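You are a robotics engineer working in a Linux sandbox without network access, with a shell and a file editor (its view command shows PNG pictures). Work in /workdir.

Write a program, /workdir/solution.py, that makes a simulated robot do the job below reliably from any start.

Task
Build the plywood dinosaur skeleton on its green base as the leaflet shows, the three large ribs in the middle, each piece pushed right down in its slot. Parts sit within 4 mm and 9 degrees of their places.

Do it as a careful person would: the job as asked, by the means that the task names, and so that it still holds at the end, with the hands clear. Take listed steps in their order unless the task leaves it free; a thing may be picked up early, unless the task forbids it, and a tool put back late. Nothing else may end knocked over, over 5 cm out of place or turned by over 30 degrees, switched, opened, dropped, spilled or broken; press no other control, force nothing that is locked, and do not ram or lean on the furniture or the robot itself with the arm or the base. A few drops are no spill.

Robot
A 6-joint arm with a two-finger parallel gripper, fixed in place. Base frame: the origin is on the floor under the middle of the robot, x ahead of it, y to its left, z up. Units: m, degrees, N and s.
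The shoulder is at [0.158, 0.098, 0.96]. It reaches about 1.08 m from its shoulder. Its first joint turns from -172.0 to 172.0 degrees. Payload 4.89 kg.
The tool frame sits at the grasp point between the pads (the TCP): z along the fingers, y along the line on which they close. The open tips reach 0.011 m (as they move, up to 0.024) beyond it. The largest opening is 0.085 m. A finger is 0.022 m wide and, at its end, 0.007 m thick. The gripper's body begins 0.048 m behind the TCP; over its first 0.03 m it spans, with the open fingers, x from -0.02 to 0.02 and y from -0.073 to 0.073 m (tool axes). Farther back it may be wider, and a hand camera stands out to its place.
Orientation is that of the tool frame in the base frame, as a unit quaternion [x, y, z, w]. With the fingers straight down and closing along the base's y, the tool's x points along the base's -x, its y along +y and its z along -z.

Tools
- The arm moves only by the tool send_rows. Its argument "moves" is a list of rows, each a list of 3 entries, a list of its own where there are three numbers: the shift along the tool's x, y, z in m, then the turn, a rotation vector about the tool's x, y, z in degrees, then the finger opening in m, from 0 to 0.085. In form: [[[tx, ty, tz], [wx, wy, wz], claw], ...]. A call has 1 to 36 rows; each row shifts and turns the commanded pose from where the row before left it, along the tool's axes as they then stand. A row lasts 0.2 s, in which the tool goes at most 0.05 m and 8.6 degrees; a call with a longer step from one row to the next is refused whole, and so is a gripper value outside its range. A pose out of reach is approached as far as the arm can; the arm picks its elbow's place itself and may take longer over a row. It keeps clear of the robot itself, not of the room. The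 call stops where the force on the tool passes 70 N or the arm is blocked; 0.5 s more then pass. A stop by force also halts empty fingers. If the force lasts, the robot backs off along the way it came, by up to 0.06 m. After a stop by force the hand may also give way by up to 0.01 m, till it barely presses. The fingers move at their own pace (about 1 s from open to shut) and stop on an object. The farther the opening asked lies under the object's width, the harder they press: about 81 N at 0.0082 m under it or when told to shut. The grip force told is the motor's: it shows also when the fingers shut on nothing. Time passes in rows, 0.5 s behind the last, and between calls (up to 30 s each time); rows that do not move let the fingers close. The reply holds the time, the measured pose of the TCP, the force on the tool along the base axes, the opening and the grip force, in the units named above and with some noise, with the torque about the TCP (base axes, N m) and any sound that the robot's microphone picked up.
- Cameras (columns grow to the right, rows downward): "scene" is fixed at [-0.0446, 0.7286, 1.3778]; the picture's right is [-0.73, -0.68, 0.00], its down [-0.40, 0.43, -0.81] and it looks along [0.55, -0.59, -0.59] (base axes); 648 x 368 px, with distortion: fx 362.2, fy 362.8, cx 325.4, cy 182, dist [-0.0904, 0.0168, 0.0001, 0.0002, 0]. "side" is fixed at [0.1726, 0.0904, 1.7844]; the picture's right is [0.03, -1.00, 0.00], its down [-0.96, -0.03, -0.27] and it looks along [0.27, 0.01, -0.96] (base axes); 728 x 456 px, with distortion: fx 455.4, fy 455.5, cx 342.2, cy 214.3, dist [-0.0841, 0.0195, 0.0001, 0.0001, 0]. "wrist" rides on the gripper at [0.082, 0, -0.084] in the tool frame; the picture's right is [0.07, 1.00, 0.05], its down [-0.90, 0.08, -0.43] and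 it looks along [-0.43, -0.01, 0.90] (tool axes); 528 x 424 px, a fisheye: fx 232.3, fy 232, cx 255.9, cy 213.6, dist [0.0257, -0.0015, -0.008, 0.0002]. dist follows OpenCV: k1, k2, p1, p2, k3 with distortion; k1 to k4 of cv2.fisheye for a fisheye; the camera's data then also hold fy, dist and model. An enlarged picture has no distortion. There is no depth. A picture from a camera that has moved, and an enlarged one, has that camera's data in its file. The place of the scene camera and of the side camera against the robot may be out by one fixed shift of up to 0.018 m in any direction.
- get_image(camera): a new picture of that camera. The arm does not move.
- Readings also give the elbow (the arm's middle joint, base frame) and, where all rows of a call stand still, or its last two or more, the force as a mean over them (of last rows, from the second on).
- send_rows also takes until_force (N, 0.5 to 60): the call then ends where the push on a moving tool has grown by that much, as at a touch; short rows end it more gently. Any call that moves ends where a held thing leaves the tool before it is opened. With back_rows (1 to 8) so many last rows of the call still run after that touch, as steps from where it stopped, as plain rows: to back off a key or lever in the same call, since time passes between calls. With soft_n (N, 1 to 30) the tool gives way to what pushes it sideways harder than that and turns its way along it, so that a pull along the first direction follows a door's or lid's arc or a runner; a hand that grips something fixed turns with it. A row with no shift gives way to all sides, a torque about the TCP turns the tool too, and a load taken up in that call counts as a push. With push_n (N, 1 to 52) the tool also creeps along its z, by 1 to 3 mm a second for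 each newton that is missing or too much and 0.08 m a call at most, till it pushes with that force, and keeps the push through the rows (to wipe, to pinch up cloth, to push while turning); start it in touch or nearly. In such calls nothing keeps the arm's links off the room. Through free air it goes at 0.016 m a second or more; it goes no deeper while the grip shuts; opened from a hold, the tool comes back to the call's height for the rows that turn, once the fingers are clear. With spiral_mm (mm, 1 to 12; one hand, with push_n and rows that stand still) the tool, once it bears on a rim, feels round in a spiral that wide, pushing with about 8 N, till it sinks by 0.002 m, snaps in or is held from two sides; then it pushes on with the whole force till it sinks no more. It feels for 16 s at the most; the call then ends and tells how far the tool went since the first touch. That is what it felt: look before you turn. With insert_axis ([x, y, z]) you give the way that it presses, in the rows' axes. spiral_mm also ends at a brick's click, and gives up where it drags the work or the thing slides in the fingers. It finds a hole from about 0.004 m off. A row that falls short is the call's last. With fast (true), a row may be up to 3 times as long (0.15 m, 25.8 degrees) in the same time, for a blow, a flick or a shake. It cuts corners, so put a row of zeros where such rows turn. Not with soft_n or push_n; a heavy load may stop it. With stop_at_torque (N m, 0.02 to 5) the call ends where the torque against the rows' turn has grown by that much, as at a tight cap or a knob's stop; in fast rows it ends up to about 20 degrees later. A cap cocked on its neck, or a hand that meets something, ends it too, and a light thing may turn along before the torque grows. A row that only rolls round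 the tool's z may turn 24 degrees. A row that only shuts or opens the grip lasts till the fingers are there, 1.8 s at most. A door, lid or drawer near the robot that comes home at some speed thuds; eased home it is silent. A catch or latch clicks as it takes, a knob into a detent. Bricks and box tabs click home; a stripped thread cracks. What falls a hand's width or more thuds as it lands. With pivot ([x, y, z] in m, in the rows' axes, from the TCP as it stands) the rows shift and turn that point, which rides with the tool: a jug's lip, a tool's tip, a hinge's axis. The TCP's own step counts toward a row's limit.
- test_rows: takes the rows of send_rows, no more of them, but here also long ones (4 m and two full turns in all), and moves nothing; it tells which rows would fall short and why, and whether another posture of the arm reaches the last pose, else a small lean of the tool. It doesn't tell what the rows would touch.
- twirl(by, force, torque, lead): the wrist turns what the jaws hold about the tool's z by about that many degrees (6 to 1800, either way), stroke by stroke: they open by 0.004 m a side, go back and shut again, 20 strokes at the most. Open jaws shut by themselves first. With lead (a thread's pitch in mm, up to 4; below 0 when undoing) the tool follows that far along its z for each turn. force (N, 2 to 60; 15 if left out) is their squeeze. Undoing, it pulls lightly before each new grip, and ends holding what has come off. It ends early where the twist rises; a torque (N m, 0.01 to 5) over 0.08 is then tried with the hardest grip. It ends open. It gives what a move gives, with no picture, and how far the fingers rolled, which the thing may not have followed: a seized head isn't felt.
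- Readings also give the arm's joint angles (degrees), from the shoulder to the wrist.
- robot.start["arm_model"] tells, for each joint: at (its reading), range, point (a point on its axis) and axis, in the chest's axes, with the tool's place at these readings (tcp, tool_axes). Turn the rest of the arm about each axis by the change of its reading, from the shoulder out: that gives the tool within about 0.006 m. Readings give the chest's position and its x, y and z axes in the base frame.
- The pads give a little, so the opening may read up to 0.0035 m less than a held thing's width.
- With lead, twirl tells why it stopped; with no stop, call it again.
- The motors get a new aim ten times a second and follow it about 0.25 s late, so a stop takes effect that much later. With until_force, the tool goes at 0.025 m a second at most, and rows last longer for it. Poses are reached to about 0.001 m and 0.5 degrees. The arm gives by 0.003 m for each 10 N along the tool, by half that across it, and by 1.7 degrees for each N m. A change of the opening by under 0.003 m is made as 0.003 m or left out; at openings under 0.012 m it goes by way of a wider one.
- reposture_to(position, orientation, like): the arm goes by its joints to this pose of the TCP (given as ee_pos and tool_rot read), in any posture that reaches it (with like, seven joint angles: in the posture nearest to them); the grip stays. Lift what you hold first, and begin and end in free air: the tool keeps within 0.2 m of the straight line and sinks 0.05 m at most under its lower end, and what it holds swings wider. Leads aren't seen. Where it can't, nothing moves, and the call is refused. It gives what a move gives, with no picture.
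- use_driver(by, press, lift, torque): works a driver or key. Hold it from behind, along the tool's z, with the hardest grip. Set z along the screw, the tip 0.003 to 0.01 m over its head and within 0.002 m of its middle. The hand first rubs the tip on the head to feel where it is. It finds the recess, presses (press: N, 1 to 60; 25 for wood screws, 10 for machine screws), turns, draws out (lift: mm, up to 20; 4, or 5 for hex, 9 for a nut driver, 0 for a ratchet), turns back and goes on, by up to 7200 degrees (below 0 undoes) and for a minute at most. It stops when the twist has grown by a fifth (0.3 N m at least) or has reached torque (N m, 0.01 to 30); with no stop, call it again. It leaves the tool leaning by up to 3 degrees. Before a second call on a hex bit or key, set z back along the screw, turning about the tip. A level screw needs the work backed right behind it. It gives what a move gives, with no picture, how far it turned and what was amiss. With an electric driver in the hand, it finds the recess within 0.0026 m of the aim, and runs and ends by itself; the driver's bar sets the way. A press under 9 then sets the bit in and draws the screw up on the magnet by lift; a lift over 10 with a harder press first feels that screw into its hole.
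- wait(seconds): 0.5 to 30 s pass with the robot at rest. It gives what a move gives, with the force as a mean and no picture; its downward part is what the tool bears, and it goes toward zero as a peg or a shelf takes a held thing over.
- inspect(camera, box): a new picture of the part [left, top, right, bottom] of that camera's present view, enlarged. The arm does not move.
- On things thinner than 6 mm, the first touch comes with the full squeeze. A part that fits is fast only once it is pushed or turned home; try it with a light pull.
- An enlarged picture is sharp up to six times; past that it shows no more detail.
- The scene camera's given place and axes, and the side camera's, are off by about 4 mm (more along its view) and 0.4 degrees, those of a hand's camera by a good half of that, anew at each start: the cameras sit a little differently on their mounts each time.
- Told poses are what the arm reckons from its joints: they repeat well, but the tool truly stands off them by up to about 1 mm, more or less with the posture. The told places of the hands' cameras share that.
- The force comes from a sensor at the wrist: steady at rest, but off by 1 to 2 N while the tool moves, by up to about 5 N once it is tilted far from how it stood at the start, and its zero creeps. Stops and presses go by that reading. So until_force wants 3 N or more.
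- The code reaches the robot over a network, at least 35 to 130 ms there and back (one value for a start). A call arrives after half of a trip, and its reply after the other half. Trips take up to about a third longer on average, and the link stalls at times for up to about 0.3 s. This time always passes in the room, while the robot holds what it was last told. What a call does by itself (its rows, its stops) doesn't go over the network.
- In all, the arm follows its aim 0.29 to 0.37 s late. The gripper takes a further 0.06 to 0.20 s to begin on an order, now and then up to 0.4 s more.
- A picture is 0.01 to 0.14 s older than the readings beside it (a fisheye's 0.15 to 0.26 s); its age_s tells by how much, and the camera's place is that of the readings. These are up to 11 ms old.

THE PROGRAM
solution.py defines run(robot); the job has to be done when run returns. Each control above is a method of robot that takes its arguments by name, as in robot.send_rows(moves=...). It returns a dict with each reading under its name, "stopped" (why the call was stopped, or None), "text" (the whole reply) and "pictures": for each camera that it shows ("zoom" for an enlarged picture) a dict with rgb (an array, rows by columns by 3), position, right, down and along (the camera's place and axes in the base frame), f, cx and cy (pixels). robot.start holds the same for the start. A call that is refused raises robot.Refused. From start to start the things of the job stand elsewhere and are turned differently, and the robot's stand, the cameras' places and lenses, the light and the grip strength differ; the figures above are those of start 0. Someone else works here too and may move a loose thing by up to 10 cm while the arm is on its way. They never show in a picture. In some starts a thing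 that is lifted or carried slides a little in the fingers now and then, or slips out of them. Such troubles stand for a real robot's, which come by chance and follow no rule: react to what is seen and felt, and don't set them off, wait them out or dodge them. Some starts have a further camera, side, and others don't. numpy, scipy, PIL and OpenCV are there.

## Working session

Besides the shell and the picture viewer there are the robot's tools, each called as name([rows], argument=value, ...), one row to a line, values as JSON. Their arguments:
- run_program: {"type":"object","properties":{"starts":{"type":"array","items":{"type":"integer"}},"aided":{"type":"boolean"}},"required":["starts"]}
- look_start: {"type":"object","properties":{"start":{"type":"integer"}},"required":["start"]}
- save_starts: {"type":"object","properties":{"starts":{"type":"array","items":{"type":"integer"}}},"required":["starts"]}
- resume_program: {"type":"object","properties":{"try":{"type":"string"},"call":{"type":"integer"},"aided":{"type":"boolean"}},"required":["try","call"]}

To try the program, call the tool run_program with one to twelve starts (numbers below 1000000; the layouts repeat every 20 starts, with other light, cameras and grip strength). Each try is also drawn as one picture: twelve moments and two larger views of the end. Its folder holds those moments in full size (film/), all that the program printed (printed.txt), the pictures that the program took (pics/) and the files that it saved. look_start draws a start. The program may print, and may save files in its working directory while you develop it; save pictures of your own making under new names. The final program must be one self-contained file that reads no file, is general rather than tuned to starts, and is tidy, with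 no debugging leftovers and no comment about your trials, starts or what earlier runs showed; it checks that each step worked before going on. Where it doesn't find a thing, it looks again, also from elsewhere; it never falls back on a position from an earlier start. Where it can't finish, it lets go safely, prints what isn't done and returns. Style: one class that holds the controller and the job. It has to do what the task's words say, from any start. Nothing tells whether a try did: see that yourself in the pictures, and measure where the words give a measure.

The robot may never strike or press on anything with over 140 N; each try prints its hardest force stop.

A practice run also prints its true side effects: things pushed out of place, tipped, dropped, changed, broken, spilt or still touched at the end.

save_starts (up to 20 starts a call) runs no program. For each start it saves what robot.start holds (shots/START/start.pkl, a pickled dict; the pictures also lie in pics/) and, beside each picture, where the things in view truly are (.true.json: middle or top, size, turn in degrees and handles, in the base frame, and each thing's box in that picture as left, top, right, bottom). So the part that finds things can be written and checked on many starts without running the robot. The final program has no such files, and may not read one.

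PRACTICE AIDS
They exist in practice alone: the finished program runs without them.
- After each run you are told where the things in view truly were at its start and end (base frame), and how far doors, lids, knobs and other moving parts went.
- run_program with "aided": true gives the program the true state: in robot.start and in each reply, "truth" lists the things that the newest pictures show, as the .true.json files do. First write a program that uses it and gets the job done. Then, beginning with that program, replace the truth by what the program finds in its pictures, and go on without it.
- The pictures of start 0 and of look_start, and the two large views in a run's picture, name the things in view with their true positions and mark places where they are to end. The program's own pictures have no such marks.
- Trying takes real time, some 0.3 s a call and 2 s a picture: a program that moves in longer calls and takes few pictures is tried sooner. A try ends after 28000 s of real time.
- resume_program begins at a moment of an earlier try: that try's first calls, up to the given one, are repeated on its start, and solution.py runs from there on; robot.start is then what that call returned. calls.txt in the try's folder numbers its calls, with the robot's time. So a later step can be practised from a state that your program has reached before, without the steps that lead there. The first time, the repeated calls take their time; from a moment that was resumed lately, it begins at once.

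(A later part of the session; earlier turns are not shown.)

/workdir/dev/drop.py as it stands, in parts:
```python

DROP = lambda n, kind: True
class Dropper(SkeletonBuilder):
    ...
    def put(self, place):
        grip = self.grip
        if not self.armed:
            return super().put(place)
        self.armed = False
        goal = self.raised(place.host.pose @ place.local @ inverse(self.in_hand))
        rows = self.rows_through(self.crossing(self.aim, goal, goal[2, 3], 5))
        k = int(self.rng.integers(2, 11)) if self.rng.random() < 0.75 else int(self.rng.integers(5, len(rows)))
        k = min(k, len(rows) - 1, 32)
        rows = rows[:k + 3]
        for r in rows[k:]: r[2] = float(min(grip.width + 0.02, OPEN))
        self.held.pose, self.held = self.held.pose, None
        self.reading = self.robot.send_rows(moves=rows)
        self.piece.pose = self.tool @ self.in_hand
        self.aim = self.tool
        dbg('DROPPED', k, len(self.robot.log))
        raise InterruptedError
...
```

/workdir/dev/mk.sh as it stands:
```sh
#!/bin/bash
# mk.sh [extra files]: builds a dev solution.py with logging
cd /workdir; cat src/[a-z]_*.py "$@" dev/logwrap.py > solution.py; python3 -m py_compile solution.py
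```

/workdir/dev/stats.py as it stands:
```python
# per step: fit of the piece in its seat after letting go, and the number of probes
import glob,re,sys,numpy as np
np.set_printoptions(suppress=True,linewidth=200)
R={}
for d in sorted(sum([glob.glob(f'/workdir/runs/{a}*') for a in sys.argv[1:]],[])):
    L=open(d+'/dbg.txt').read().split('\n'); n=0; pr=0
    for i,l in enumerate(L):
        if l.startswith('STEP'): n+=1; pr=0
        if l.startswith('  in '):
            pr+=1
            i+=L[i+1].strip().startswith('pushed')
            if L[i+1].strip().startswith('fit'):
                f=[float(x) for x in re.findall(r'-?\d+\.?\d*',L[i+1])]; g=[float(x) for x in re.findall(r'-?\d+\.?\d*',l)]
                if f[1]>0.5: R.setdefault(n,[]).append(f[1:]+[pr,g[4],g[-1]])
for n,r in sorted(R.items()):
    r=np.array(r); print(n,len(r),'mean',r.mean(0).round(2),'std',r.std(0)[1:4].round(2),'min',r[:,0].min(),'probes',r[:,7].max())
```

run_program(starts=[108,109,110,111,112,113])

```text
start 108: the program ran to its end; ended at 540 s after 314 calls; force stops 0; side effects: none; picture: runs/032_start108/film.png
truly, at the start (base frame, m): small leg frame middle [0.381, 0.687, 0.795], turned 114.0 degrees; large leg frame middle [0.437, 0.712, 0.8], turned 114.0 degrees; large rib middle [0.745, 0.096, 0.788], turned 130.0 degrees; large rib middle [0.809, 0.02, 0.788], turned 130.0 degrees; large rib middle [0.824, 0.098, 0.788], turned 130.0 degrees; small rib middle [0.698, 0.056, 0.778], turned 130.0 degrees; small rib middle [0.762, -0.019, 0.778], turned 130.0 degrees; tail bone middle [0.639, 0.03, 0.761], turned 130.0 degrees; tail bone middle [0.683, -0.021, 0.761], turned 130.0 degrees; tail bone middle [0.727, -0.073, 0.761], turned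 130.0 degrees; neck frill middle [0.325, 0.662, 0.78], turned 114.0 degrees; horn piece middle [0.295, 0.579, 0.768], turned 114.0 degrees; dinosaur skull middle [0.515, 0.566, 0.757], turned -85.0 degrees; dinosaur backbone middle [0.399, 0.323, 0.785], turned -47.0 degrees; rib holder middle [0.754, 0.038, 0.741], turned -50.0 degrees; skeleton base middle [0.558, 0.343, 0.741], turned -41.0 degrees
truly, at the end (base frame, m): small leg frame middle [0.507, 0.388, 0.794], turned 49.0 degrees; large leg frame middle [0.609, 0.299, 0.799], turned 49.0 degrees; large rib middle [0.541, 0.358, 0.833], turned 49.0 degrees; large rib middle [0.558, 0.343, 0.837], turned 49.0 degrees; large rib middle [0.575, 0.328, 0.838], turned 48.0 degrees; small rib middle [0.524, 0.373, 0.839], turned 49.0 degrees; small rib middle [0.592, 0.314, 0.847], turned 48.0 degrees; tail bone middle [0.63, 0.28, 0.844], turned 49.0 degrees; tail bone middle [0.649, 0.263, 0.833], turned 49.0 degrees; tail bone middle [0.667, 0.247, 0.821], turned 49.0 degrees; neck frill middle [0.487, 0.405, 0.853], turned 49.0 degrees; horn piece middle [0.45, 0.438, 0.873], turned 49.0 degrees; dinosaur skull middle [0.443, 0.444, 0.843], turned -41.0 degrees; dinosaur backbone middle [0.559, 0.342, 0.826], turned -41.0 degrees; skeleton base middle [0.558, 0.343, 0.741], turned -41.0 degrees; leaflet middle [0.769, 0.48, 0.873], turned -56.0 degrees

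start 109: the program ran to its end; ended at 567 s after 316 calls; force stops 0; side effects: none; picture: runs/032_start109/film.png
truly, at the start (base frame, m): small leg frame middle [0.294, 0.597, 0.806], turned 118.0 degrees; large leg frame middle [0.348, 0.626, 0.811], turned 118.0 degrees; large rib middle [0.651, 0.073, 0.8], turned 154.0 degrees; large rib middle [0.739, 0.03, 0.8], turned 154.0 degrees; large rib middle [0.722, 0.107, 0.8], turned 154.0 degrees; small rib middle [0.625, 0.018, 0.789], turned 154.0 degrees; small rib middle [0.713, -0.025, 0.789], turned 154.0 degrees; tail bone middle [0.582, -0.029, 0.773], turned 154.0 degrees; tail bone middle [0.642, -0.059, 0.773], turned 154.0 degrees; tail bone middle [0.703, -0.088, 0.773], turned 154.0 degrees; neck frill middle [0.24, 0.568, 0.791], turned 118.0 degrees; horn piece middle [0.216, 0.483, 0.779], turned 118.0 degrees; dinosaur skull middle [0.096, 0.677, 0.768], turned -120.0 degrees; dinosaur backbone middle [0.33, 0.257, 0.796], turned -48.0 degrees; rib holder middle [0.682, 0.024, 0.752], turned -26.0 degrees
truly, at the end (base frame, m): small leg frame middle [0.439, 0.381, 0.805], turned 42.0 degrees; large leg frame middle [0.528, 0.281, 0.81], turned 42.0 degrees; large rib middle [0.469, 0.348, 0.845], turned 41.0 degrees; large rib middle [0.484, 0.331, 0.848], turned 41.0 degrees; large rib middle [0.499, 0.314, 0.849], turned 41.0 degrees; small rib middle [0.454, 0.365, 0.85], turned 41.0 degrees; small rib middle [0.513, 0.297, 0.858], turned 41.0 degrees; tail bone middle [0.547, 0.259, 0.855], turned 42.0 degrees; tail bone middle [0.564, 0.241, 0.844], turned 41.0 degrees; tail bone middle [0.58, 0.223, 0.832], turned 41.0 degrees; neck frill middle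 [0.422, 0.401, 0.864], turned 42.0 degrees; horn piece middle [0.389, 0.439, 0.884], turned 42.0 degrees; dinosaur skull middle [0.382, 0.445, 0.854], turned -48.0 degrees; dinosaur backbone middle [0.484, 0.33, 0.837], turned -48.0 degrees; skeleton base middle [0.483, 0.331, 0.752], turned -48.0 degrees; leaflet middle [0.668, 0.474, 0.867], turned -52.0 degrees

start 110: the program ran to its end; ended at 587 s after 321 calls; force stops 0; side effects: none; picture: runs/032_start110/film.png
truly, at the start (base frame, m): small leg frame middle [0.105, 0.695, 0.803], turned 155.0 degrees; large leg frame middle [0.129, 0.746, 0.808], turned 155.0 degrees; large rib middle [0.584, 0.36, 0.798], turned 140.0 degrees; large rib middle [0.653, 0.302, 0.798], turned 140.0 degrees; large rib middle [0.655, 0.374, 0.798], turned 140.0 degrees; small rib middle [0.548, 0.317, 0.788], turned 140.0 degrees; small rib middle [0.617, 0.259, 0.788], turned 140.0 degrees; tail bone middle [0.499, 0.285, 0.773], turned 140.0 degrees; tail bone middle [0.546, 0.245, 0.773], turned 140.0 degrees; tail bone middle [0.593, 0.205, 0.773], turned 140.0 degrees; neck frill middle [0.081, 0.644, 0.79], turned 155.0 degrees; horn piece middle [0.109, 0.568, 0.779], turned 155.0 degrees; dinosaur skull middle [0.264, 0.821, 0.769], turned -150.0 degrees; dinosaur backbone middle [0.283, 0.388, 0.794], turned -34.0 degrees; skeleton base middle [0.369, 0.516, 0.754], turned -60.0 degrees; backbone holder middle [0.282, 0.388, 0.785], turned -34.0 degrees
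truly, at the end (base frame, m): small leg frame middle [0.338, 0.57, 0.802], turned 30.0 degrees; large leg frame middle [0.401, 0.463, 0.807], turned 30.0 degrees; large rib middle [0.359, 0.535, 0.839], turned -150.0 degrees; large rib middle [0.37, 0.517, 0.842], turned -150.0 degrees; large rib middle [0.38, 0.499, 0.843], turned -150.0 degrees; small rib middle [0.349, 0.553, 0.843], turned -150.0 degrees; small rib middle [0.39, 0.481, 0.851], turned -150.0 degrees; tail bone middle [0.414, 0.441, 0.849], turned -150.0 degrees; tail bone middle [0.425, 0.421, 0.839], turned -150.0 degrees; tail bone middle [0.436, 0.401, 0.827], turned -150.0 degrees; neck frill middle [0.326, 0.592, 0.857], turned 30.0 degrees; horn piece middle [0.303, 0.632, 0.875], turned -150.0 degrees; dinosaur skull middle [0.299, 0.639, 0.847], turned -60.0 degrees; dinosaur backbone middle [0.37, 0.516, 0.832], turned -60.0 degrees; skeleton base middle [0.37, 0.517, 0.754], turned -60.0 degrees; leaflet middle [0.525, 0.688, 0.884], turned -40.0 degrees

start 111: the program ran to its end; ended at 557 s after 314 calls; force stops 0; side effects: none; picture: runs/032_start111/film.png
truly, at the start (base frame, m): small leg frame middle [0.482, 0.555, 0.79], turned 117.0 degrees; large leg frame middle [0.532, 0.579, 0.795], turned 117.0 degrees; large rib middle [0.68, -0.091, 0.784], turned 90.0 degrees; large rib middle [0.679, -0.18, 0.784], turned 90.0 degrees; large rib middle [0.735, -0.136, 0.784], turned 90.0 degrees; small rib middle [0.624, -0.091, 0.775], turned 90.0 degrees; small rib middle [0.624, -0.18, 0.775], turned 90.0 degrees; tail bone middle [0.568, -0.074, 0.76], turned 90.0 degrees; tail bone middle [0.568, -0.135, 0.76], turned 90.0 degrees; tail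 bone middle [0.568, -0.196, 0.76], turned 90.0 degrees; neck frill middle [0.432, 0.53, 0.776], turned 117.0 degrees; horn piece middle [0.408, 0.453, 0.766], turned 117.0 degrees; dinosaur skull middle [0.285, 0.416, 0.756], turned -37.0 degrees; dinosaur backbone middle [0.393, 0.113, 0.781], turned -68.0 degrees; rib holder middle [0.652, -0.136, 0.741], turned -90.0 degrees; backbone holder middle [0.392, 0.114, 0.772], turned -68.0 degrees
truly, at the end (base frame, m): small leg frame middle [0.502, 0.249, 0.789], turned 9.0 degrees; large leg frame middle [0.52, 0.128, 0.794], turned 9.0 degrees; large rib middle [0.508, 0.209, 0.825], turned -171.0 degrees; large rib middle [0.511, 0.189, 0.828], turned 9.0 degrees; large rib middle [0.514, 0.169, 0.829], turned 9.0 degrees; small rib middle [0.505, 0.229, 0.83], turned -171.0 degrees; small rib middle [0.518, 0.149, 0.837], turned 9.0 degrees; tail bone middle [0.525, 0.102, 0.835], turned 9.0 degrees; tail bone middle [0.528, 0.081, 0.824], turned 9.0 degrees; tail bone middle [0.532, 0.059, 0.813], turned 9.0 degrees; neck frill middle [0.497, 0.273, 0.843], turned 9.0 degrees; horn piece middle [0.49, 0.318, 0.861], turned -171.0 degrees; dinosaur skull middle [0.489, 0.326, 0.833], turned -81.0 degrees; dinosaur backbone middle [0.511, 0.188, 0.818], turned -81.0 degrees; skeleton base middle [0.511, 0.189, 0.741], turned -81.0 degrees; leaflet middle [0.735, 0.232, 0.862], turned -66.0 degrees

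start 112: the program ran to its end; ended at 594 s after 317 calls; force stops 0; side effects: none; picture: runs/032_start112/film.png
truly, at the start (base frame, m): small leg frame middle [0.183, 0.526, 0.807], turned 143.0 degrees; large leg frame middle [0.217, 0.572, 0.812], turned 143.0 degrees; large rib middle [0.673, 0.181, 0.801], turned 115.0 degrees; large rib middle [0.711, 0.098, 0.801], turned 115.0 degrees; large rib middle [0.744, 0.163, 0.801], turned 115.0 degrees; small rib middle [0.621, 0.157, 0.792], turned 115.0 degrees; small rib middle [0.66, 0.074, 0.792], turned 115.0 degrees; tail bone middle [0.562, 0.148, 0.776], turned 115.0 degrees; tail bone middle [0.589, 0.092, 0.776], turned 115.0 degrees; tail bone middle [0.615, 0.035, 0.776], turned 115.0 degrees; neck frill middle [0.149, 0.48, 0.793], turned 143.0 degrees; horn piece middle [0.162, 0.4, 0.782], turned 143.0 degrees; dinosaur skull middle [0.241, 0.656, 0.772], turned 139.0 degrees; dinosaur backbone middle [0.299, 0.211, 0.798], turned -44.0 degrees; leg holder middle [0.166, 0.503, 0.757], turned -37.0 degrees; skeleton base middle [0.393, 0.334, 0.757], turned -57.0 degrees
truly, at the end (base frame, m): small leg frame middle [0.359, 0.386, 0.806], turned 33.0 degrees; large leg frame middle [0.428, 0.282, 0.811], turned 33.0 degrees; large rib middle [0.382, 0.351, 0.843], turned 33.0 degrees; large rib middle [0.394, 0.334, 0.846], turned 34.0 degrees; large rib middle [0.406, 0.317, 0.847], turned 33.0 degrees; small rib middle [0.371, 0.369, 0.848], turned -147.0 degrees; small rib middle [0.417, 0.299, 0.855], turned 33.0 degrees; tail bone middle [0.443, 0.26, 0.853], turned 33.0 degrees; tail bone middle [0.456, 0.241, 0.843], turned 33.0 degrees; tail bone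 middle [0.468, 0.221, 0.831], turned 33.0 degrees; neck frill middle [0.346, 0.407, 0.861], turned 34.0 degrees; horn piece middle [0.321, 0.446, 0.88], turned -146.0 degrees; dinosaur skull middle [0.316, 0.453, 0.851], turned -57.0 degrees; dinosaur backbone middle [0.394, 0.333, 0.836], turned -57.0 degrees; skeleton base middle [0.393, 0.334, 0.757], turned -57.0 degrees; leaflet middle [0.544, 0.519, 0.88], turned -41.0 degrees

start 113: the program ran to its end; ended at 589 s after 334 calls; force stops 0; side effects: none; picture: runs/032_start113/film.png
truly, at the start (base frame, m): small leg frame middle [0.167, 0.705, 0.797], turned 129.0 degrees; large leg frame middle [0.216, 0.744, 0.803], turned 129.0 degrees; large rib middle [0.621, 0.269, 0.791], turned 149.0 degrees; large rib middle [0.707, 0.217, 0.791], turned 149.0 degrees; large rib middle [0.697, 0.297, 0.791], turned 149.0 degrees; small rib middle [0.589, 0.215, 0.78], turned 149.0 degrees; small rib middle [0.675, 0.163, 0.78], turned 149.0 degrees; tail bone middle [0.54, 0.171, 0.763], turned 149.0 degrees; tail bone middle [0.599, 0.135, 0.763], turned 149.0 degrees; tail bone middle [0.659, 0.099, 0.763], turned 149.0 degrees; neck frill middle [0.118, 0.666, 0.782], turned 129.0 degrees; horn piece middle [0.11, 0.576, 0.77], turned 129.0 degrees; dinosaur skull middle [0.256, 0.548, 0.758], turned 51.0 degrees; dinosaur backbone middle [0.351, 0.339, 0.787], turned -49.0 degrees; rib holder middle [0.648, 0.216, 0.742], turned -31.0 degrees; backbone holder middle [0.35, 0.34, 0.777], turned -49.0 degrees
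truly, at the end (base frame, m): small leg frame middle [0.383, 0.52, 0.796], turned 39.0 degrees; large leg frame middle [0.471, 0.413, 0.802], turned 39.0 degrees; large rib middle [0.412, 0.484, 0.837], turned -141.0 degrees; large rib middle [0.427, 0.466, 0.84], turned 39.0 degrees; large rib middle [0.441, 0.449, 0.841], turned 39.0 degrees; small rib middle [0.398, 0.502, 0.842], turned -141.0 degrees; small rib middle [0.456, 0.431, 0.85], turned 39.0 degrees; tail bone middle [0.489, 0.39, 0.848], turned 39.0 degrees; tail bone middle [0.505, 0.37, 0.836], turned 39.0 degrees; tail bone middle [0.521, 0.351, 0.824], turned 39.0 degrees; neck frill middle [0.366, 0.541, 0.857], turned 40.0 degrees; horn piece middle [0.333, 0.581, 0.877], turned -141.0 degrees; dinosaur skull middle [0.327, 0.588, 0.846], turned -50.0 degrees; dinosaur backbone middle [0.428, 0.465, 0.829], turned -51.0 degrees; skeleton base middle [0.427, 0.466, 0.742], turned -51.0 degrees; leaflet middle [0.549, 0.68, 0.864], turned -43.0 degrees
```

```bash
cd /workdir; python3 dev/rep.py 032; df -h /workdir | tail -1
```

```text
== 032_start108 steps 14 
== 032_start109 steps 14 
   6: slid <0.1 0.1 10.4 | -0.1 0.5 -0.1>
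   13: pushed 0.7692 0.5714
== 032_start110 steps 14 
   10: held 0.5714
   11: held 0.5455
== 032_start111 steps 14 
== 032_start112 steps 14 
   9: fit rib holder 4 0.2965 <10.5 -0.5 0.0 | 0.0 0.0 -0.1>
== 032_start113 steps 14 
    CLEAR 12
/dev/vda        252G   14G   68G  17% /
```

run_program(starts=[114,115,116,117,118,119,103,106])

```text
start 114: the program ran to its end; ended at 736 s after 399 calls; force stops 0; side effects: none; picture: runs/033_start114/film.png
truly, at the start (base frame, m): small leg frame middle [0.181, 0.675, 0.796], turned 136.0 degrees; large leg frame middle [0.224, 0.718, 0.801], turned 136.0 degrees; large rib middle [0.65, 0.266, 0.789], turned 133.0 degrees; large rib middle [0.716, 0.195, 0.789], turned 133.0 degrees; large rib middle [0.727, 0.271, 0.789], turned 133.0 degrees; small rib middle [0.605, 0.225, 0.779], turned 133.0 degrees; small rib middle [0.671, 0.154, 0.779], turned 133.0 degrees; tail bone middle [0.549, 0.197, 0.763], turned 133.0 degrees; tail bone middle [0.594, 0.148, 0.763], turned 133.0 degrees; tail bone middle [0.639, 0.099, 0.763], turned 133.0 degrees; neck frill middle [0.139, 0.631, 0.781], turned 136.0 degrees; horn piece middle [0.141, 0.544, 0.769], turned 136.0 degrees; dinosaur skull middle [0.079, 0.519, 0.758], turned 129.0 degrees; dinosaur backbone middle [0.337, 0.327, 0.786], turned -45.0 degrees; backbone holder middle [0.336, 0.327, 0.776], turned -45.0 degrees; skeleton base middle [0.423, 0.435, 0.743], turned -51.0 degrees
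truly, at the end (base frame, m): small leg frame middle [0.381, 0.487, 0.795], turned 39.0 degrees; large leg frame middle [0.465, 0.383, 0.8], turned -141.0 degrees; large rib middle [0.409, 0.452, 0.834], turned 39.0 degrees; large rib middle [0.423, 0.435, 0.837], turned 39.0 degrees; large rib middle [0.437, 0.418, 0.838], turned 39.0 degrees; small rib middle [0.395, 0.47, 0.839], turned -141.0 degrees; small rib middle [0.451, 0.4, 0.847], turned 39.0 degrees; tail bone middle [0.483, 0.361, 0.844], turned 39.0 degrees; tail bone middle [0.498, 0.342, 0.833], turned 39.0 degrees; tail bone middle [0.513, 0.323, 0.821], turned 39.0 degrees; neck frill middle [0.365, 0.507, 0.853], turned 39.0 degrees; horn piece middle [0.334, 0.546, 0.873], turned -141.0 degrees; dinosaur skull middle [0.328, 0.553, 0.843], turned -51.0 degrees; dinosaur backbone middle [0.424, 0.434, 0.826], turned -51.0 degrees; skeleton base middle [0.423, 0.435, 0.743], turned -51.0 degrees; leaflet middle [0.566, 0.631, 0.875], turned -41.0 degrees
The large leg frame slipped out of the fingers.

start 115: the program ran to its end; ended at 599 s after 370 calls; force stops 0; side effects: none; picture: runs/033_start115/film.png
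truly, at the start (base frame, m): small leg frame middle [0.058, 0.798, 0.814], turned 141.0 degrees; large leg frame middle [0.098, 0.848, 0.82], turned 141.0 degrees; large rib middle [0.557, 0.373, 0.808], turned 157.0 degrees; large rib middle [0.652, 0.332, 0.808], turned 157.0 degrees; large rib middle [0.63, 0.412, 0.808], turned 157.0 degrees; small rib middle [0.532, 0.314, 0.797], turned 157.0 degrees; small rib middle [0.626, 0.273, 0.797], turned 157.0 degrees; tail bone middle [0.489, 0.263, 0.779], turned 157.0 degrees; tail bone middle [0.554, 0.235, 0.779], turned 157.0 degrees; tail bone middle [0.619, 0.206, 0.779], turned 157.0 degrees; neck frill middle [0.017, 0.748, 0.799], turned 141.0 degrees; horn piece middle [0.028, 0.656, 0.786], turned 141.0 degrees; dinosaur skull middle [0.251, 0.815, 0.775], turned 91.0 degrees; dinosaur backbone middle [0.252, 0.463, 0.804], turned -41.0 degrees; rib holder middle [0.592, 0.323, 0.758], turned -23.0 degrees
truly, at the end (base frame, m): small leg frame middle [0.304, 0.65, 0.813], turned 37.0 degrees; large leg frame middle [0.389, 0.537, 0.819], turned 37.0 degrees; large rib middle [0.333, 0.612, 0.855], turned -143.0 degrees; large rib middle [0.347, 0.593, 0.858], turned -143.0 degrees; large rib middle [0.361, 0.574, 0.859], turned -143.0 degrees; small rib middle [0.319, 0.631, 0.86], turned -143.0 degrees; small rib middle [0.375, 0.556, 0.869], turned -143.0 degrees; tail bone middle [0.407, 0.513, 0.866], turned -143.0 degrees; tail bone middle [0.423, 0.492, 0.855], turned -143.0 degrees; tail bone middle [0.438, 0.472, 0.842], turned -143.0 degrees; neck frill middle [0.287, 0.672, 0.876], turned 37.0 degrees; horn piece middle [0.256, 0.714, 0.896], turned -143.0 degrees; dinosaur skull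 middle [0.25, 0.722, 0.864], turned -53.0 degrees; dinosaur backbone middle [0.347, 0.592, 0.847], turned -53.0 degrees; skeleton base middle [0.347, 0.593, 0.758], turned -53.0 degrees; leaflet middle [0.504, 0.774, 0.893], turned -39.0 degrees

start 116: the program ran to its end; ended at 565 s after 316 calls; force stops 0; side effects: none; picture: runs/033_start116/film.png
truly, at the start (base frame, m): small leg frame middle [0.583, 0.444, 0.804], turned 101.0 degrees; large leg frame middle [0.644, 0.455, 0.81], turned 101.0 degrees; large rib middle [0.61, -0.206, 0.798], turned 90.0 degrees; large rib middle [0.61, -0.305, 0.798], turned 90.0 degrees; large rib middle [0.672, -0.256, 0.798], turned 90.0 degrees; small rib middle [0.548, -0.205, 0.787], turned 90.0 degrees; small rib middle [0.548, -0.305, 0.787], turned 90.0 degrees; tail bone middle [0.486, -0.186, 0.77], turned 90.0 degrees; tail bone middle [0.486, -0.255, 0.77], turned 90.0 degrees; tail bone middle [0.485, -0.323, 0.77], turned 90.0 degrees; neck frill middle [0.522, 0.432, 0.789], turned 101.0 degrees; horn piece middle [0.473, 0.358, 0.777], turned 101.0 degrees; dinosaur skull middle [0.379, 0.444, 0.766], turned 109.0 degrees; dinosaur backbone middle [0.457, 0.12, 0.794], turned -80.0 degrees; skeleton base middle [0.602, 0.139, 0.75], turned -74.0 degrees; backbone holder middle [0.457, 0.121, 0.784], turned -80.0 degrees
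truly, at the end (base frame, m): small leg frame middle [0.583, 0.205, 0.803], turned 16.0 degrees; large leg frame middle [0.62, 0.073, 0.809], turned 16.0 degrees; large rib middle [0.596, 0.161, 0.843], turned 16.0 degrees; large rib middle [0.602, 0.139, 0.846], turned 16.0 degrees; large rib middle [0.608, 0.117, 0.847], turned 15.0 degrees; small rib middle [0.59, 0.183, 0.848], turned 16.0 degrees; small rib middle [0.614, 0.095, 0.857], turned 16.0 degrees; tail bone middle [0.628, 0.045, 0.854], turned 16.0 degrees; tail bone middle [0.635, 0.021, 0.843], turned 16.0 degrees; tail bone middle [0.641, -0.003, 0.83], turned 16.0 degrees; neck frill middle [0.576, 0.231, 0.863], turned 16.0 degrees; horn piece middle [0.563, 0.28, 0.884], turned 16.0 degrees; dinosaur skull middle [0.56, 0.289, 0.853], turned -74.0 degrees; dinosaur backbone middle [0.602, 0.138, 0.835], turned -74.0 degrees; skeleton base middle [0.602, 0.139, 0.75], turned -74.0 degrees; leaflet middle [0.828, 0.154, 0.88], turned -85.0 degrees

start 117: the program ran to its end; ended at 580 s after 336 calls; force stops 0; side effects: none; picture: runs/033_start117/film.png
truly, at the start (base frame, m): small leg frame middle [0.474, 0.519, 0.807], turned 109.0 degrees; large leg frame middle [0.535, 0.54, 0.813], turned 109.0 degrees; large rib middle [0.688, -0.11, 0.801], turned 94.0 degrees; large rib middle [0.695, -0.212, 0.801], turned 94.0 degrees; large rib middle [0.756, -0.156, 0.801], turned 94.0 degrees; small rib middle [0.625, -0.114, 0.79], turned 94.0 degrees; small rib middle [0.632, -0.216, 0.79], turned 94.0 degrees; tail bone middle [0.56, -0.1, 0.773], turned 94.0 degrees; tail bone middle [0.565, -0.17, 0.773], turned 94.0 degrees; tail bone middle [0.57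, -0.239, 0.773], turned 94.0 degrees; neck frill middle [0.414, 0.499, 0.792], turned 109.0 degrees; horn piece middle [0.374, 0.416, 0.78], turned 109.0 degrees; dinosaur skull middle [0.574, 0.37, 0.768], turned -131.0 degrees; dinosaur backbone middle [0.454, 0.155, 0.797], turned -81.0 degrees; leg holder middle [0.444, 0.509, 0.752], turned -71.0 degrees; backbone holder middle [0.454, 0.156, 0.787], turned -81.0 degrees
truly, at the end (base frame, m): small leg frame middle [0.571, 0.252, 0.806], turned 8.0 degrees; large leg frame middle [0.59, 0.113, 0.812], turned 8.0 degrees; large rib middle [0.577, 0.206, 0.848], turned 8.0 degrees; large rib middle [0.58, 0.183, 0.851], turned 8.0 degrees; large rib middle [0.584, 0.159, 0.852], turned 8.0 degrees; small rib middle [0.574, 0.229, 0.853], turned -172.0 degrees; small rib middle [0.587, 0.136, 0.862], turned 8.0 degrees; tail bone middle [0.594, 0.084, 0.859], turned 8.0 degrees; tail bone middle [0.598, 0.059, 0.847], turned 8.0 degrees; tail bone middle [0.602, 0.033, 0.835], turned 8.0 degrees; neck frill middle [0.567, 0.28, 0.868], turned 8.0 degrees; horn piece middle [0.559, 0.332, 0.889], turned -172.0 degrees; dinosaur skull middle [0.558, 0.341, 0.857], turned -82.0 degrees; dinosaur backbone middle [0.581, 0.182, 0.84], turned -82.0 degrees; skeleton base middle [0.58, 0.183, 0.752], turned -82.0 degrees; leaflet middle [0.79, 0.314, 0.873], turned -78.0 degrees

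start 118: the program ran to its end; ended at 564 s after 315 calls; force stops 0; side effects: none; picture: runs/033_start118/film.png
truly, at the start (base frame, m): small leg frame middle [0.386, 0.712, 0.794], turned 125.0 degrees; large leg frame middle [0.433, 0.744, 0.799], turned 125.0 degrees; large rib middle [0.768, 0.104, 0.788], turned 105.0 degrees; large rib middle [0.792, 0.015, 0.788], turned 105.0 degrees; large rib middle [0.836, 0.074, 0.788], turned 105.0 degrees; small rib middle [0.712, 0.09, 0.779], turned 105.0 degrees; small rib middle [0.736, 0.0, 0.779], turned 105.0 degrees; tail bone middle [0.652, 0.092, 0.763], turned 105.0 degrees; tail bone middle [0.668, 0.03, 0.763], turned 105.0 degrees; tail bone middle [0.684, -0.031, 0.763], turned 105.0 degrees; neck frill middle [0.338, 0.679, 0.78], turned 125.0 degrees; horn piece middle [0.324, 0.597, 0.769], turned 125.0 degrees; dinosaur skull middle [0.343, 0.434, 0.758], turned -172.0 degrees; dinosaur backbone middle [0.477, 0.244, 0.785], turned -57.0 degrees; backbone holder middle [0.476, 0.244, 0.776], turned -57.0 degrees; skeleton base middle [0.545, 0.37, 0.743], turned -64.0 degrees
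truly, at the end (base frame, m): small leg frame middle [0.518, 0.427, 0.793], turned 26.0 degrees; large leg frame middle [0.573, 0.313, 0.798], turned 26.0 degrees; large rib middle [0.536, 0.389, 0.83], turned -154.0 degrees; large rib middle [0.545, 0.37, 0.833], turned 26.0 degrees; large rib middle [0.555, 0.351, 0.834], turned 26.0 degrees; small rib middle [0.527, 0.408, 0.835], turned -154.0 degrees; small rib middle [0.564, 0.332, 0.843], turned 26.0 degrees; tail bone middle [0.585, 0.289, 0.841], turned 26.0 degrees; tail bone middle [0.595, 0.268, 0.83], turned 26.0 degrees; tail bone middle [0.606, 0.248, 0.819], turned 26.0 degrees; neck frill middle [0.507, 0.45, 0.849], turned 26.0 degrees; horn piece middle [0.486, 0.492, 0.868], turned -154.0 degrees; dinosaur skull middle [0.483, 0.5, 0.839], turned -64.0 degrees; dinosaur backbone middle [0.546, 0.369, 0.823], turned -64.0 degrees; leaflet middle [0.714, 0.473, 0.858], turned -56.0 degrees; skeleton base middle [0.545, 0.37, 0.743], turned -64.0 degrees

start 119: the program ran to its end; ended at 621 s after 339 calls; force stops 0; side effects: none; picture: runs/033_start119/film.png
truly, at the start (base frame, m): small leg frame middle [0.226, 0.573, 0.809], turned 120.0 degrees; large leg frame middle [0.277, 0.602, 0.814], turned 120.0 degrees; large rib middle [0.772, 0.223, 0.803], turned 115.0 degrees; large rib middle [0.811, 0.138, 0.803], turned 115.0 degrees; large rib middle [0.845, 0.205, 0.803], turned 115.0 degrees; small rib middle [0.719, 0.199, 0.793], turned 115.0 degrees; small rib middle [0.758, 0.114, 0.793], turned 115.0 degrees; tail bone middle [0.659, 0.19, 0.777], turned 115.0 degrees; tail bone middle [0.685, 0.132, 0.777], turned 115.0 degrees; tail bone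 middle [0.712, 0.074, 0.777], turned 115.0 degrees; neck frill middle [0.175, 0.544, 0.794], turned 120.0 degrees; horn piece middle [0.154, 0.463, 0.783], turned 120.0 degrees; dinosaur skull middle [0.348, 0.368, 0.773], turned -43.0 degrees; dinosaur backbone middle [0.428, 0.209, 0.799], turned -36.0 degrees; backbone holder middle [0.427, 0.21, 0.79], turned -36.0 degrees; rib holder middle [0.765, 0.169, 0.757], turned -65.0 degrees
truly, at the end (base frame, m): small leg frame middle [0.439, 0.406, 0.808], turned 45.0 degrees; large leg frame middle [0.53, 0.316, 0.813], turned 45.0 degrees; large rib middle [0.469, 0.376, 0.846], turned 45.0 degrees; large rib middle [0.485, 0.361, 0.849], turned 45.0 degrees; large rib middle [0.5, 0.346, 0.849], turned 45.0 degrees; small rib middle [0.454, 0.391, 0.85], turned 45.0 degrees; small rib middle [0.515, 0.331, 0.858], turned 45.0 degrees; tail bone middle [0.549, 0.297, 0.856], turned 45.0 degrees; tail bone middle [0.566, 0.28, 0.845], turned 45.0 degrees; tail bone middle [0.583, 0.264, 0.833], turned 45.0 degrees; neck frill middle [0.421, 0.424, 0.865], turned 46.0 degrees; horn piece middle [0.387, 0.458, 0.884], turned 46.0 degrees; dinosaur skull middle [0.381, 0.464, 0.854], turned -44.0 degrees; dinosaur backbone middle [0.485, 0.36, 0.838], turned -45.0 degrees; skeleton base middle [0.484, 0.361, 0.757], turned -45.0 degrees; leaflet middle [0.636, 0.528, 0.883], turned -49.0 degrees

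start 103: the program ran to its end; ended at 651 s after 354 calls; force stops 0; side effects: none; picture: runs/033_start103/film.png
truly, at the start (base frame, m): small leg frame middle [0.251, 0.544, 0.791], turned 121.0 degrees; large leg frame middle [0.3, 0.573, 0.796], turned 121.0 degrees; large rib middle [0.693, 0.092, 0.785], turned 137.0 degrees; large rib middle [0.76, 0.03, 0.785], turned 137.0 degrees; large rib middle [0.765, 0.103, 0.785], turned 137.0 degrees; small rib middle [0.654, 0.05, 0.776], turned 137.0 degrees; small rib middle [0.721, -0.012, 0.776], turned 137.0 degrees; tail bone middle [0.603, 0.02, 0.76], turned 137.0 degrees; tail bone middle [0.649, -0.022, 0.76], turned 137.0 degrees; tail bone middle [0.695, -0.065, 0.76], turned 137.0 degrees; neck frill middle [0.202, 0.514, 0.777], turned 121.0 degrees; horn piece middle [0.183, 0.435, 0.766], turned 121.0 degrees; dinosaur skull middle [0.226, 0.333, 0.756], turned -133.0 degrees; dinosaur backbone middle [0.377, 0.114, 0.782], turned -47.0 degrees; rib holder middle [0.707, 0.04, 0.741], turned -43.0 degrees
truly, at the end (base frame, m): small leg frame middle [0.359, 0.308, 0.79], turned 67.0 degrees; large leg frame middle [0.474, 0.258, 0.795], turned 67.0 degrees; large rib middle [0.398, 0.291, 0.827], turned 67.0 degrees; large rib middle [0.417, 0.283, 0.83], turned 66.0 degrees; large rib middle [0.436, 0.274, 0.831], turned 67.0 degrees; small rib middle [0.378, 0.3, 0.831], turned 67.0 degrees; small rib middle [0.455, 0.266, 0.839], turned 66.0 degrees; tail bone middle [0.499, 0.247, 0.837], turned 66.0 degrees; tail bone middle [0.52, 0.238, 0.826], turned 67.0 degrees; tail bone middle [0.541, 0.229, 0.815], turned 67.0 degrees; neck frill middle [0.336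, 0.318, 0.845], turned 67.0 degrees; horn piece middle [0.294, 0.336, 0.864], turned 66.0 degrees; dinosaur skull middle [0.286, 0.339, 0.835], turned -23.0 degrees; dinosaur backbone middle [0.418, 0.282, 0.82], turned -23.0 degrees; skeleton base middle [0.417, 0.283, 0.741], turned -23.0 degrees; backbone holder middle [0.377, 0.115, 0.773], turned -47.0 degrees
The skull slipped out of the fingers.

start 106: the program ran to its end; ended at 622 s after 332 calls; force stops 0; side effects: none; picture: runs/033_start106/film.png
truly, at the start (base frame, m): small leg frame middle [0.615, 0.358, 0.81], turned 94.0 degrees; large leg frame middle [0.675, 0.362, 0.815], turned 94.0 degrees; large rib middle [0.751, -0.286, 0.804], turned 114.0 degrees; large rib middle [0.79, -0.374, 0.804], turned 114.0 degrees; large rib middle [0.825, -0.305, 0.804], turned 114.0 degrees; small rib middle [0.695, -0.311, 0.794], turned 114.0 degrees; small rib middle [0.735, -0.399, 0.794], turned 114.0 degrees; tail bone middle [0.633, -0.319, 0.777], turned 114.0 degrees; tail bone middle [0.66, -0.379, 0.777], turned 114.0 degrees; tail bone middle [0.687, -0.44, 0.777], turned 114.0 degrees; neck frill middle [0.554, 0.354, 0.795], turned 94.0 degrees; horn piece middle [0.498, 0.288, 0.783], turned 94.0 degrees; dinosaur skull middle [0.458, 0.494, 0.772], turned -8.0 degrees; dinosaur backbone middle [0.546, -0.026, 0.8], turned -76.0 degrees; rib holder middle [0.743, -0.342, 0.757], turned -66.0 degrees; backbone holder middle [0.546, -0.025, 0.79], turned -76.0 degrees
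truly, at the end (base frame, m): small leg frame middle [0.697, 0.098, 0.809], turned 2.0 degrees; large leg frame middle [0.7, -0.035, 0.814], turned 1.0 degrees; large rib middle [0.698, 0.054, 0.848], turned 1.0 degrees; large rib middle [0.698, 0.032, 0.851], turned 1.0 degrees; large rib middle [0.699, 0.01, 0.852], turned 1.0 degrees; small rib middle [0.697, 0.076, 0.853], turned 1.0 degrees; small rib middle [0.699, -0.012, 0.861], turned 1.0 degrees; tail bone middle [0.701, -0.063, 0.858], turned 1.0 degrees; tail bone middle [0.701, -0.087, 0.847], turned 1.0 degrees; tail bone middle [0.701, -0.111, 0.835], turned 1.0 degrees; neck frill middle [0.696, 0.125, 0.867], turned 2.0 degrees; horn piece middle [0.695, 0.174, 0.887], turned -178.0 degrees; dinosaur skull middle [0.694, 0.183, 0.857], turned -88.0 degrees; dinosaur backbone middle [0.698, 0.031, 0.84], turned -89.0 degrees; leaflet middle [0.91, 0.096, 0.888], turned -80.0 degrees; skeleton base middle [0.698, 0.032, 0.757], turned -88.0 degrees
The tail bone slipped out of the fingers.
```

```bash
cd /workdir; python3 dev/rep.py 033; python3 dev/stats.py 031 032 033; cp -r src dev/src_v033
```

```text
== 033_start103 steps 14 The skull slipped out of the fingers.
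    CLEAR 12
   7: slid <-0.0 0.1 6.1 | -0.4 0.0 -0.3>
   12: slid <0.0 0.2 4.5 | -0.0 -0.0 0.0>
   13: SHORT stopped in row 5: the held thing left the tool; the commanded pose is now the measured one [] <506.9 103.1 801.3 | 23.7 -178.4 -0.2> <506.3 102.7 801.8 | 23.6 -178.3 0.2>
   13: SLIPPED skull 299 <506.3 102.7 801.8 | 23.6 -178.3 0.2>
   13: cloud 2281 [0.516, 0.105, 0.756]
   13: poses skull 1.96 [0.949]
   13: FOUND skull 0.9485 <521.6 107.2 733.1 | 0.2 0.1 15.5>
== 033_start106 steps 14 The tail bone slipped out of the fingers.
   9: slid <0.0 0.2 4.3 | -0.3 -0.0 0.0>
   10: slid <-0.0 0.4 6.1 | -0.4 0.2 -0.0>
   11: SHORT stopped in row 4: the held thing left the tool; the commanded pose is now the measured one [] <703.3 -111.6 952.4 | -125.3 -129.0 -0.1> <688.3 -439.6 931.4 | 37.2 -175.9 0.2>
   11: SLIPPED tail bone 240 <688.3 -439.6 931.4 | 37.2 -175.9 0.2>
   11: cloud 326 [0.687, -0.44, 0.779]
   11: poses tail bone 1.896 [0.89, 0.542, 0.534]
   11: FOUND tail bone 0.8896 <687.5 -440.2 753.9 | 0.1 0.1 113.8>
   14: held 0.3977
   14: TIPPED 0.9247
   14: slid <0.0 1.2 -4.1 | 8.6 -0.0 0.3>
== 033_start114 steps 14 The large leg frame slipped out of the fingers.
   2: SHORT stopped in row 19: the held thing left the tool; the commanded pose is now the measured one ['mean force: [0.54, -0.7, -0.22]', 'heard: thud'] <464.9 381.8 998.0 | 60.0 -169.7 0.0> <465.2 381.6 998.1 | 60.5 -169.5 -0.5>
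   2: SLIPPED large leg frame 64 <465.2 381.6 998.1 | 60.5 -169.5 -0.5>
   2: cloud 4882 [0.556, 0.428, 0.755]
   2: poses large leg frame 3.579 [0.927]
   2: FOUND large leg frame 0.9273 <513.3 371.6 753.8 | 47.8 109.5 103.9>
   2: plan flat w23 at[38 74] l9/0 f5.8 c21
   2: shut 0.0254 0.02291 [0.8, -0.6, -0.1] <-0.4 -0.1 -0.6 | 0.1 0.2 -0.2> lean 9.185 twist 7.094 -7.2
   2: cloud 3385 [0.19, 0.719, 0.764]
   2: poses large leg frame 3.598 [0.908]
   2: FOUND large leg frame 0.9085 <135.5 771.4 753.9 | -41.6 100.8 -101.1>
   2: plan seat w18 at[-39  42] l45/45 f6.8 c14
   2: shut 0.0183 0.01767 [0.3, -0.3, 0.1] <-0.1 0.8 0.1 | 0.1 -0.2 0.2> lean 44.84 twist 79.15 -78.9
   3: slid <-0.0 -0.3 6.3 | -0.0 0.0 -0.0>
   4: in (0, 0) <0.2 0.5 -7.2 | 0.1 -0.2 0.2> [0.2, -0.4, 0.9]
   4: slid <0.1 -0.1 6.7 | -0.1 0.0 -0.0>
   7: slid <0.2 0.0 5.6 | -0.2 -0.2 0.1>
   12: slid <0.0 -0.2 7.6 | 0.0 0.0 -0.0>
== 033_start115 steps 14 
    CLEAR 12
    plan up w20 at[ 5 21] l0/0 f0.4 c1
   11: held 0.5116
   13: plan seat w20 at[ 5 21] l0/0 f0.4 c1
   13: slid <1.1 -0.2 9.5 | -0.0 -6.1 -0.0>
== 033_start116 steps 14 
   10: slid <0.1 -0.0 4.5 | -0.3 -0.2 0.1>
   11: slid <-0.0 0.2 6.0 | -0.1 0.4 -0.1>
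== 033_start117 steps 14 
    CLEAR 12
   6: slid <0.2 0.1 5.1 | -0.2 0.0 -0.1>
   13: pushed 0.7794 0.5556
== 033_start118 steps 14 
== 033_start119 steps 14 
    CLEAR 12
0 6 mean [ 0.98 -0.08 -0.    0.33  0.02 -0.05  0.1   1.   -0.27  0.5 ] std [0.29 0.45 0.39] min 0.978 probes 1.0
1 20 mean [ 0.96 -0.08 -0.02 -0.59  0.09  0.01  0.02  1.   -0.2   5.18] std [0.44 0.29 0.22] min 0.9103 probes 1.0
2 21 mean [ 0.97 -0.22  0.03  0.31 -0.17  0.01  0.03  1.05 -0.27  7.78] std [0.51 0.33 0.2 ] min 0.8438 probes 2.0
3 20 mean [ 0.91  0.07 -0.26  0.38  0.04  0.   -0.09  1.   -0.35  8.55] std [0.19 0.3  0.29] min 0.7982 probes 1.0
4 20 mean [ 0.97 -0.03  0.02  0.46  0.07  0.02 -0.02  1.05 -0.14  8.82] std [0.41 0.22 0.28] min 0.9452 probes 2.0
5 20 mean [ 0.96 -0.19 -0.01  0.47  0.16  0.06 -0.03  1.   -0.16  8.9 ] std [0.28 0.39 0.22] min 0.9337 probes 1.0
6 21 mean [ 0.96 -0.28  0.05  0.44  0.17  0.04 -0.03  1.05 -0.12  8.91] std [0.26 0.22 0.26] min 0.8909 probes 2.0
7 20 mean [ 0.9   0.04 -0.14  0.   -0.16  0.01 -0.01  1.    0.32  9.39] std [0.4  0.24 0.21] min 0.8065 probes 1.0
8 20 mean [ 0.91  0.01 -0.05 -0.24 -0.24  0.02 -0.02  1.    0.38  8.43] std [0.31 0.21 0.17] min 0.8413 probes 1.0
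9 20 mean [ 0.96 -0.12  0.05  0.18 -0.03  0.04 -0.05  1.    0.76  2.57] std [0.29 0.19 0.25] min 0.891 probes 1.0
10 20 mean [ 0.95 -0.02 -0.06  0.14 -0.02  0.06  0.06  1.    1.1   1.38] std [0.34 0.32 0.35] min 0.8908 probes 1.0
11 20 mean [ 0.96 -0.11 -0.06  0.14 -0.02  0.06  0.03  1.    1.15  0.9 ] std [0.37 0.22 0.26] min 0.9341 probes 1.0
12 20 mean [ 0.95 -0.52 -0.2  -0.82 -0.    0.14  0.12  1.   -0.08  2.72] std [0.39 0.49 0.28] min 0.9254 probes 1.0
13 20 mean [ 0.97  0.1  -0.02 -0.18  0.02 -0.03  0.08  1.    0.75  1.63] std [0.24 0.39 0.27] min 0.9524 probes 1.0
14 20 mean [ 0.97  0.03 -0.13  0.08 -0.24 -0.03  0.02  1.    1.28  0.69] std [0.29 0.29 0.32] min 0.9396 probes 1.0
```

```bash
cd /workdir; python3 - <<'EOF'
s=open('dev/drop.py').read()
a=s.index("        k = int(self.rng.integers(2, 11))"); b=s.index("        rows = rows[:k + 3]")
s=s[:a]+'''        k = min(len(rows) - int(self.rng.integers(-1, 4)), 32)
        rows = rows + [[[0, 0, 0], [0, 0, 0], 0.0] for _ in range(5)]
'''+s[b:]
s=s.replace("DROP = lambda n, kind: True","DROP = lambda n, kind: True")
open('dev/drop2.py','w').write(s)
EOF
dev/mk.sh dev/drop2.py
```

```text
(no output)
```

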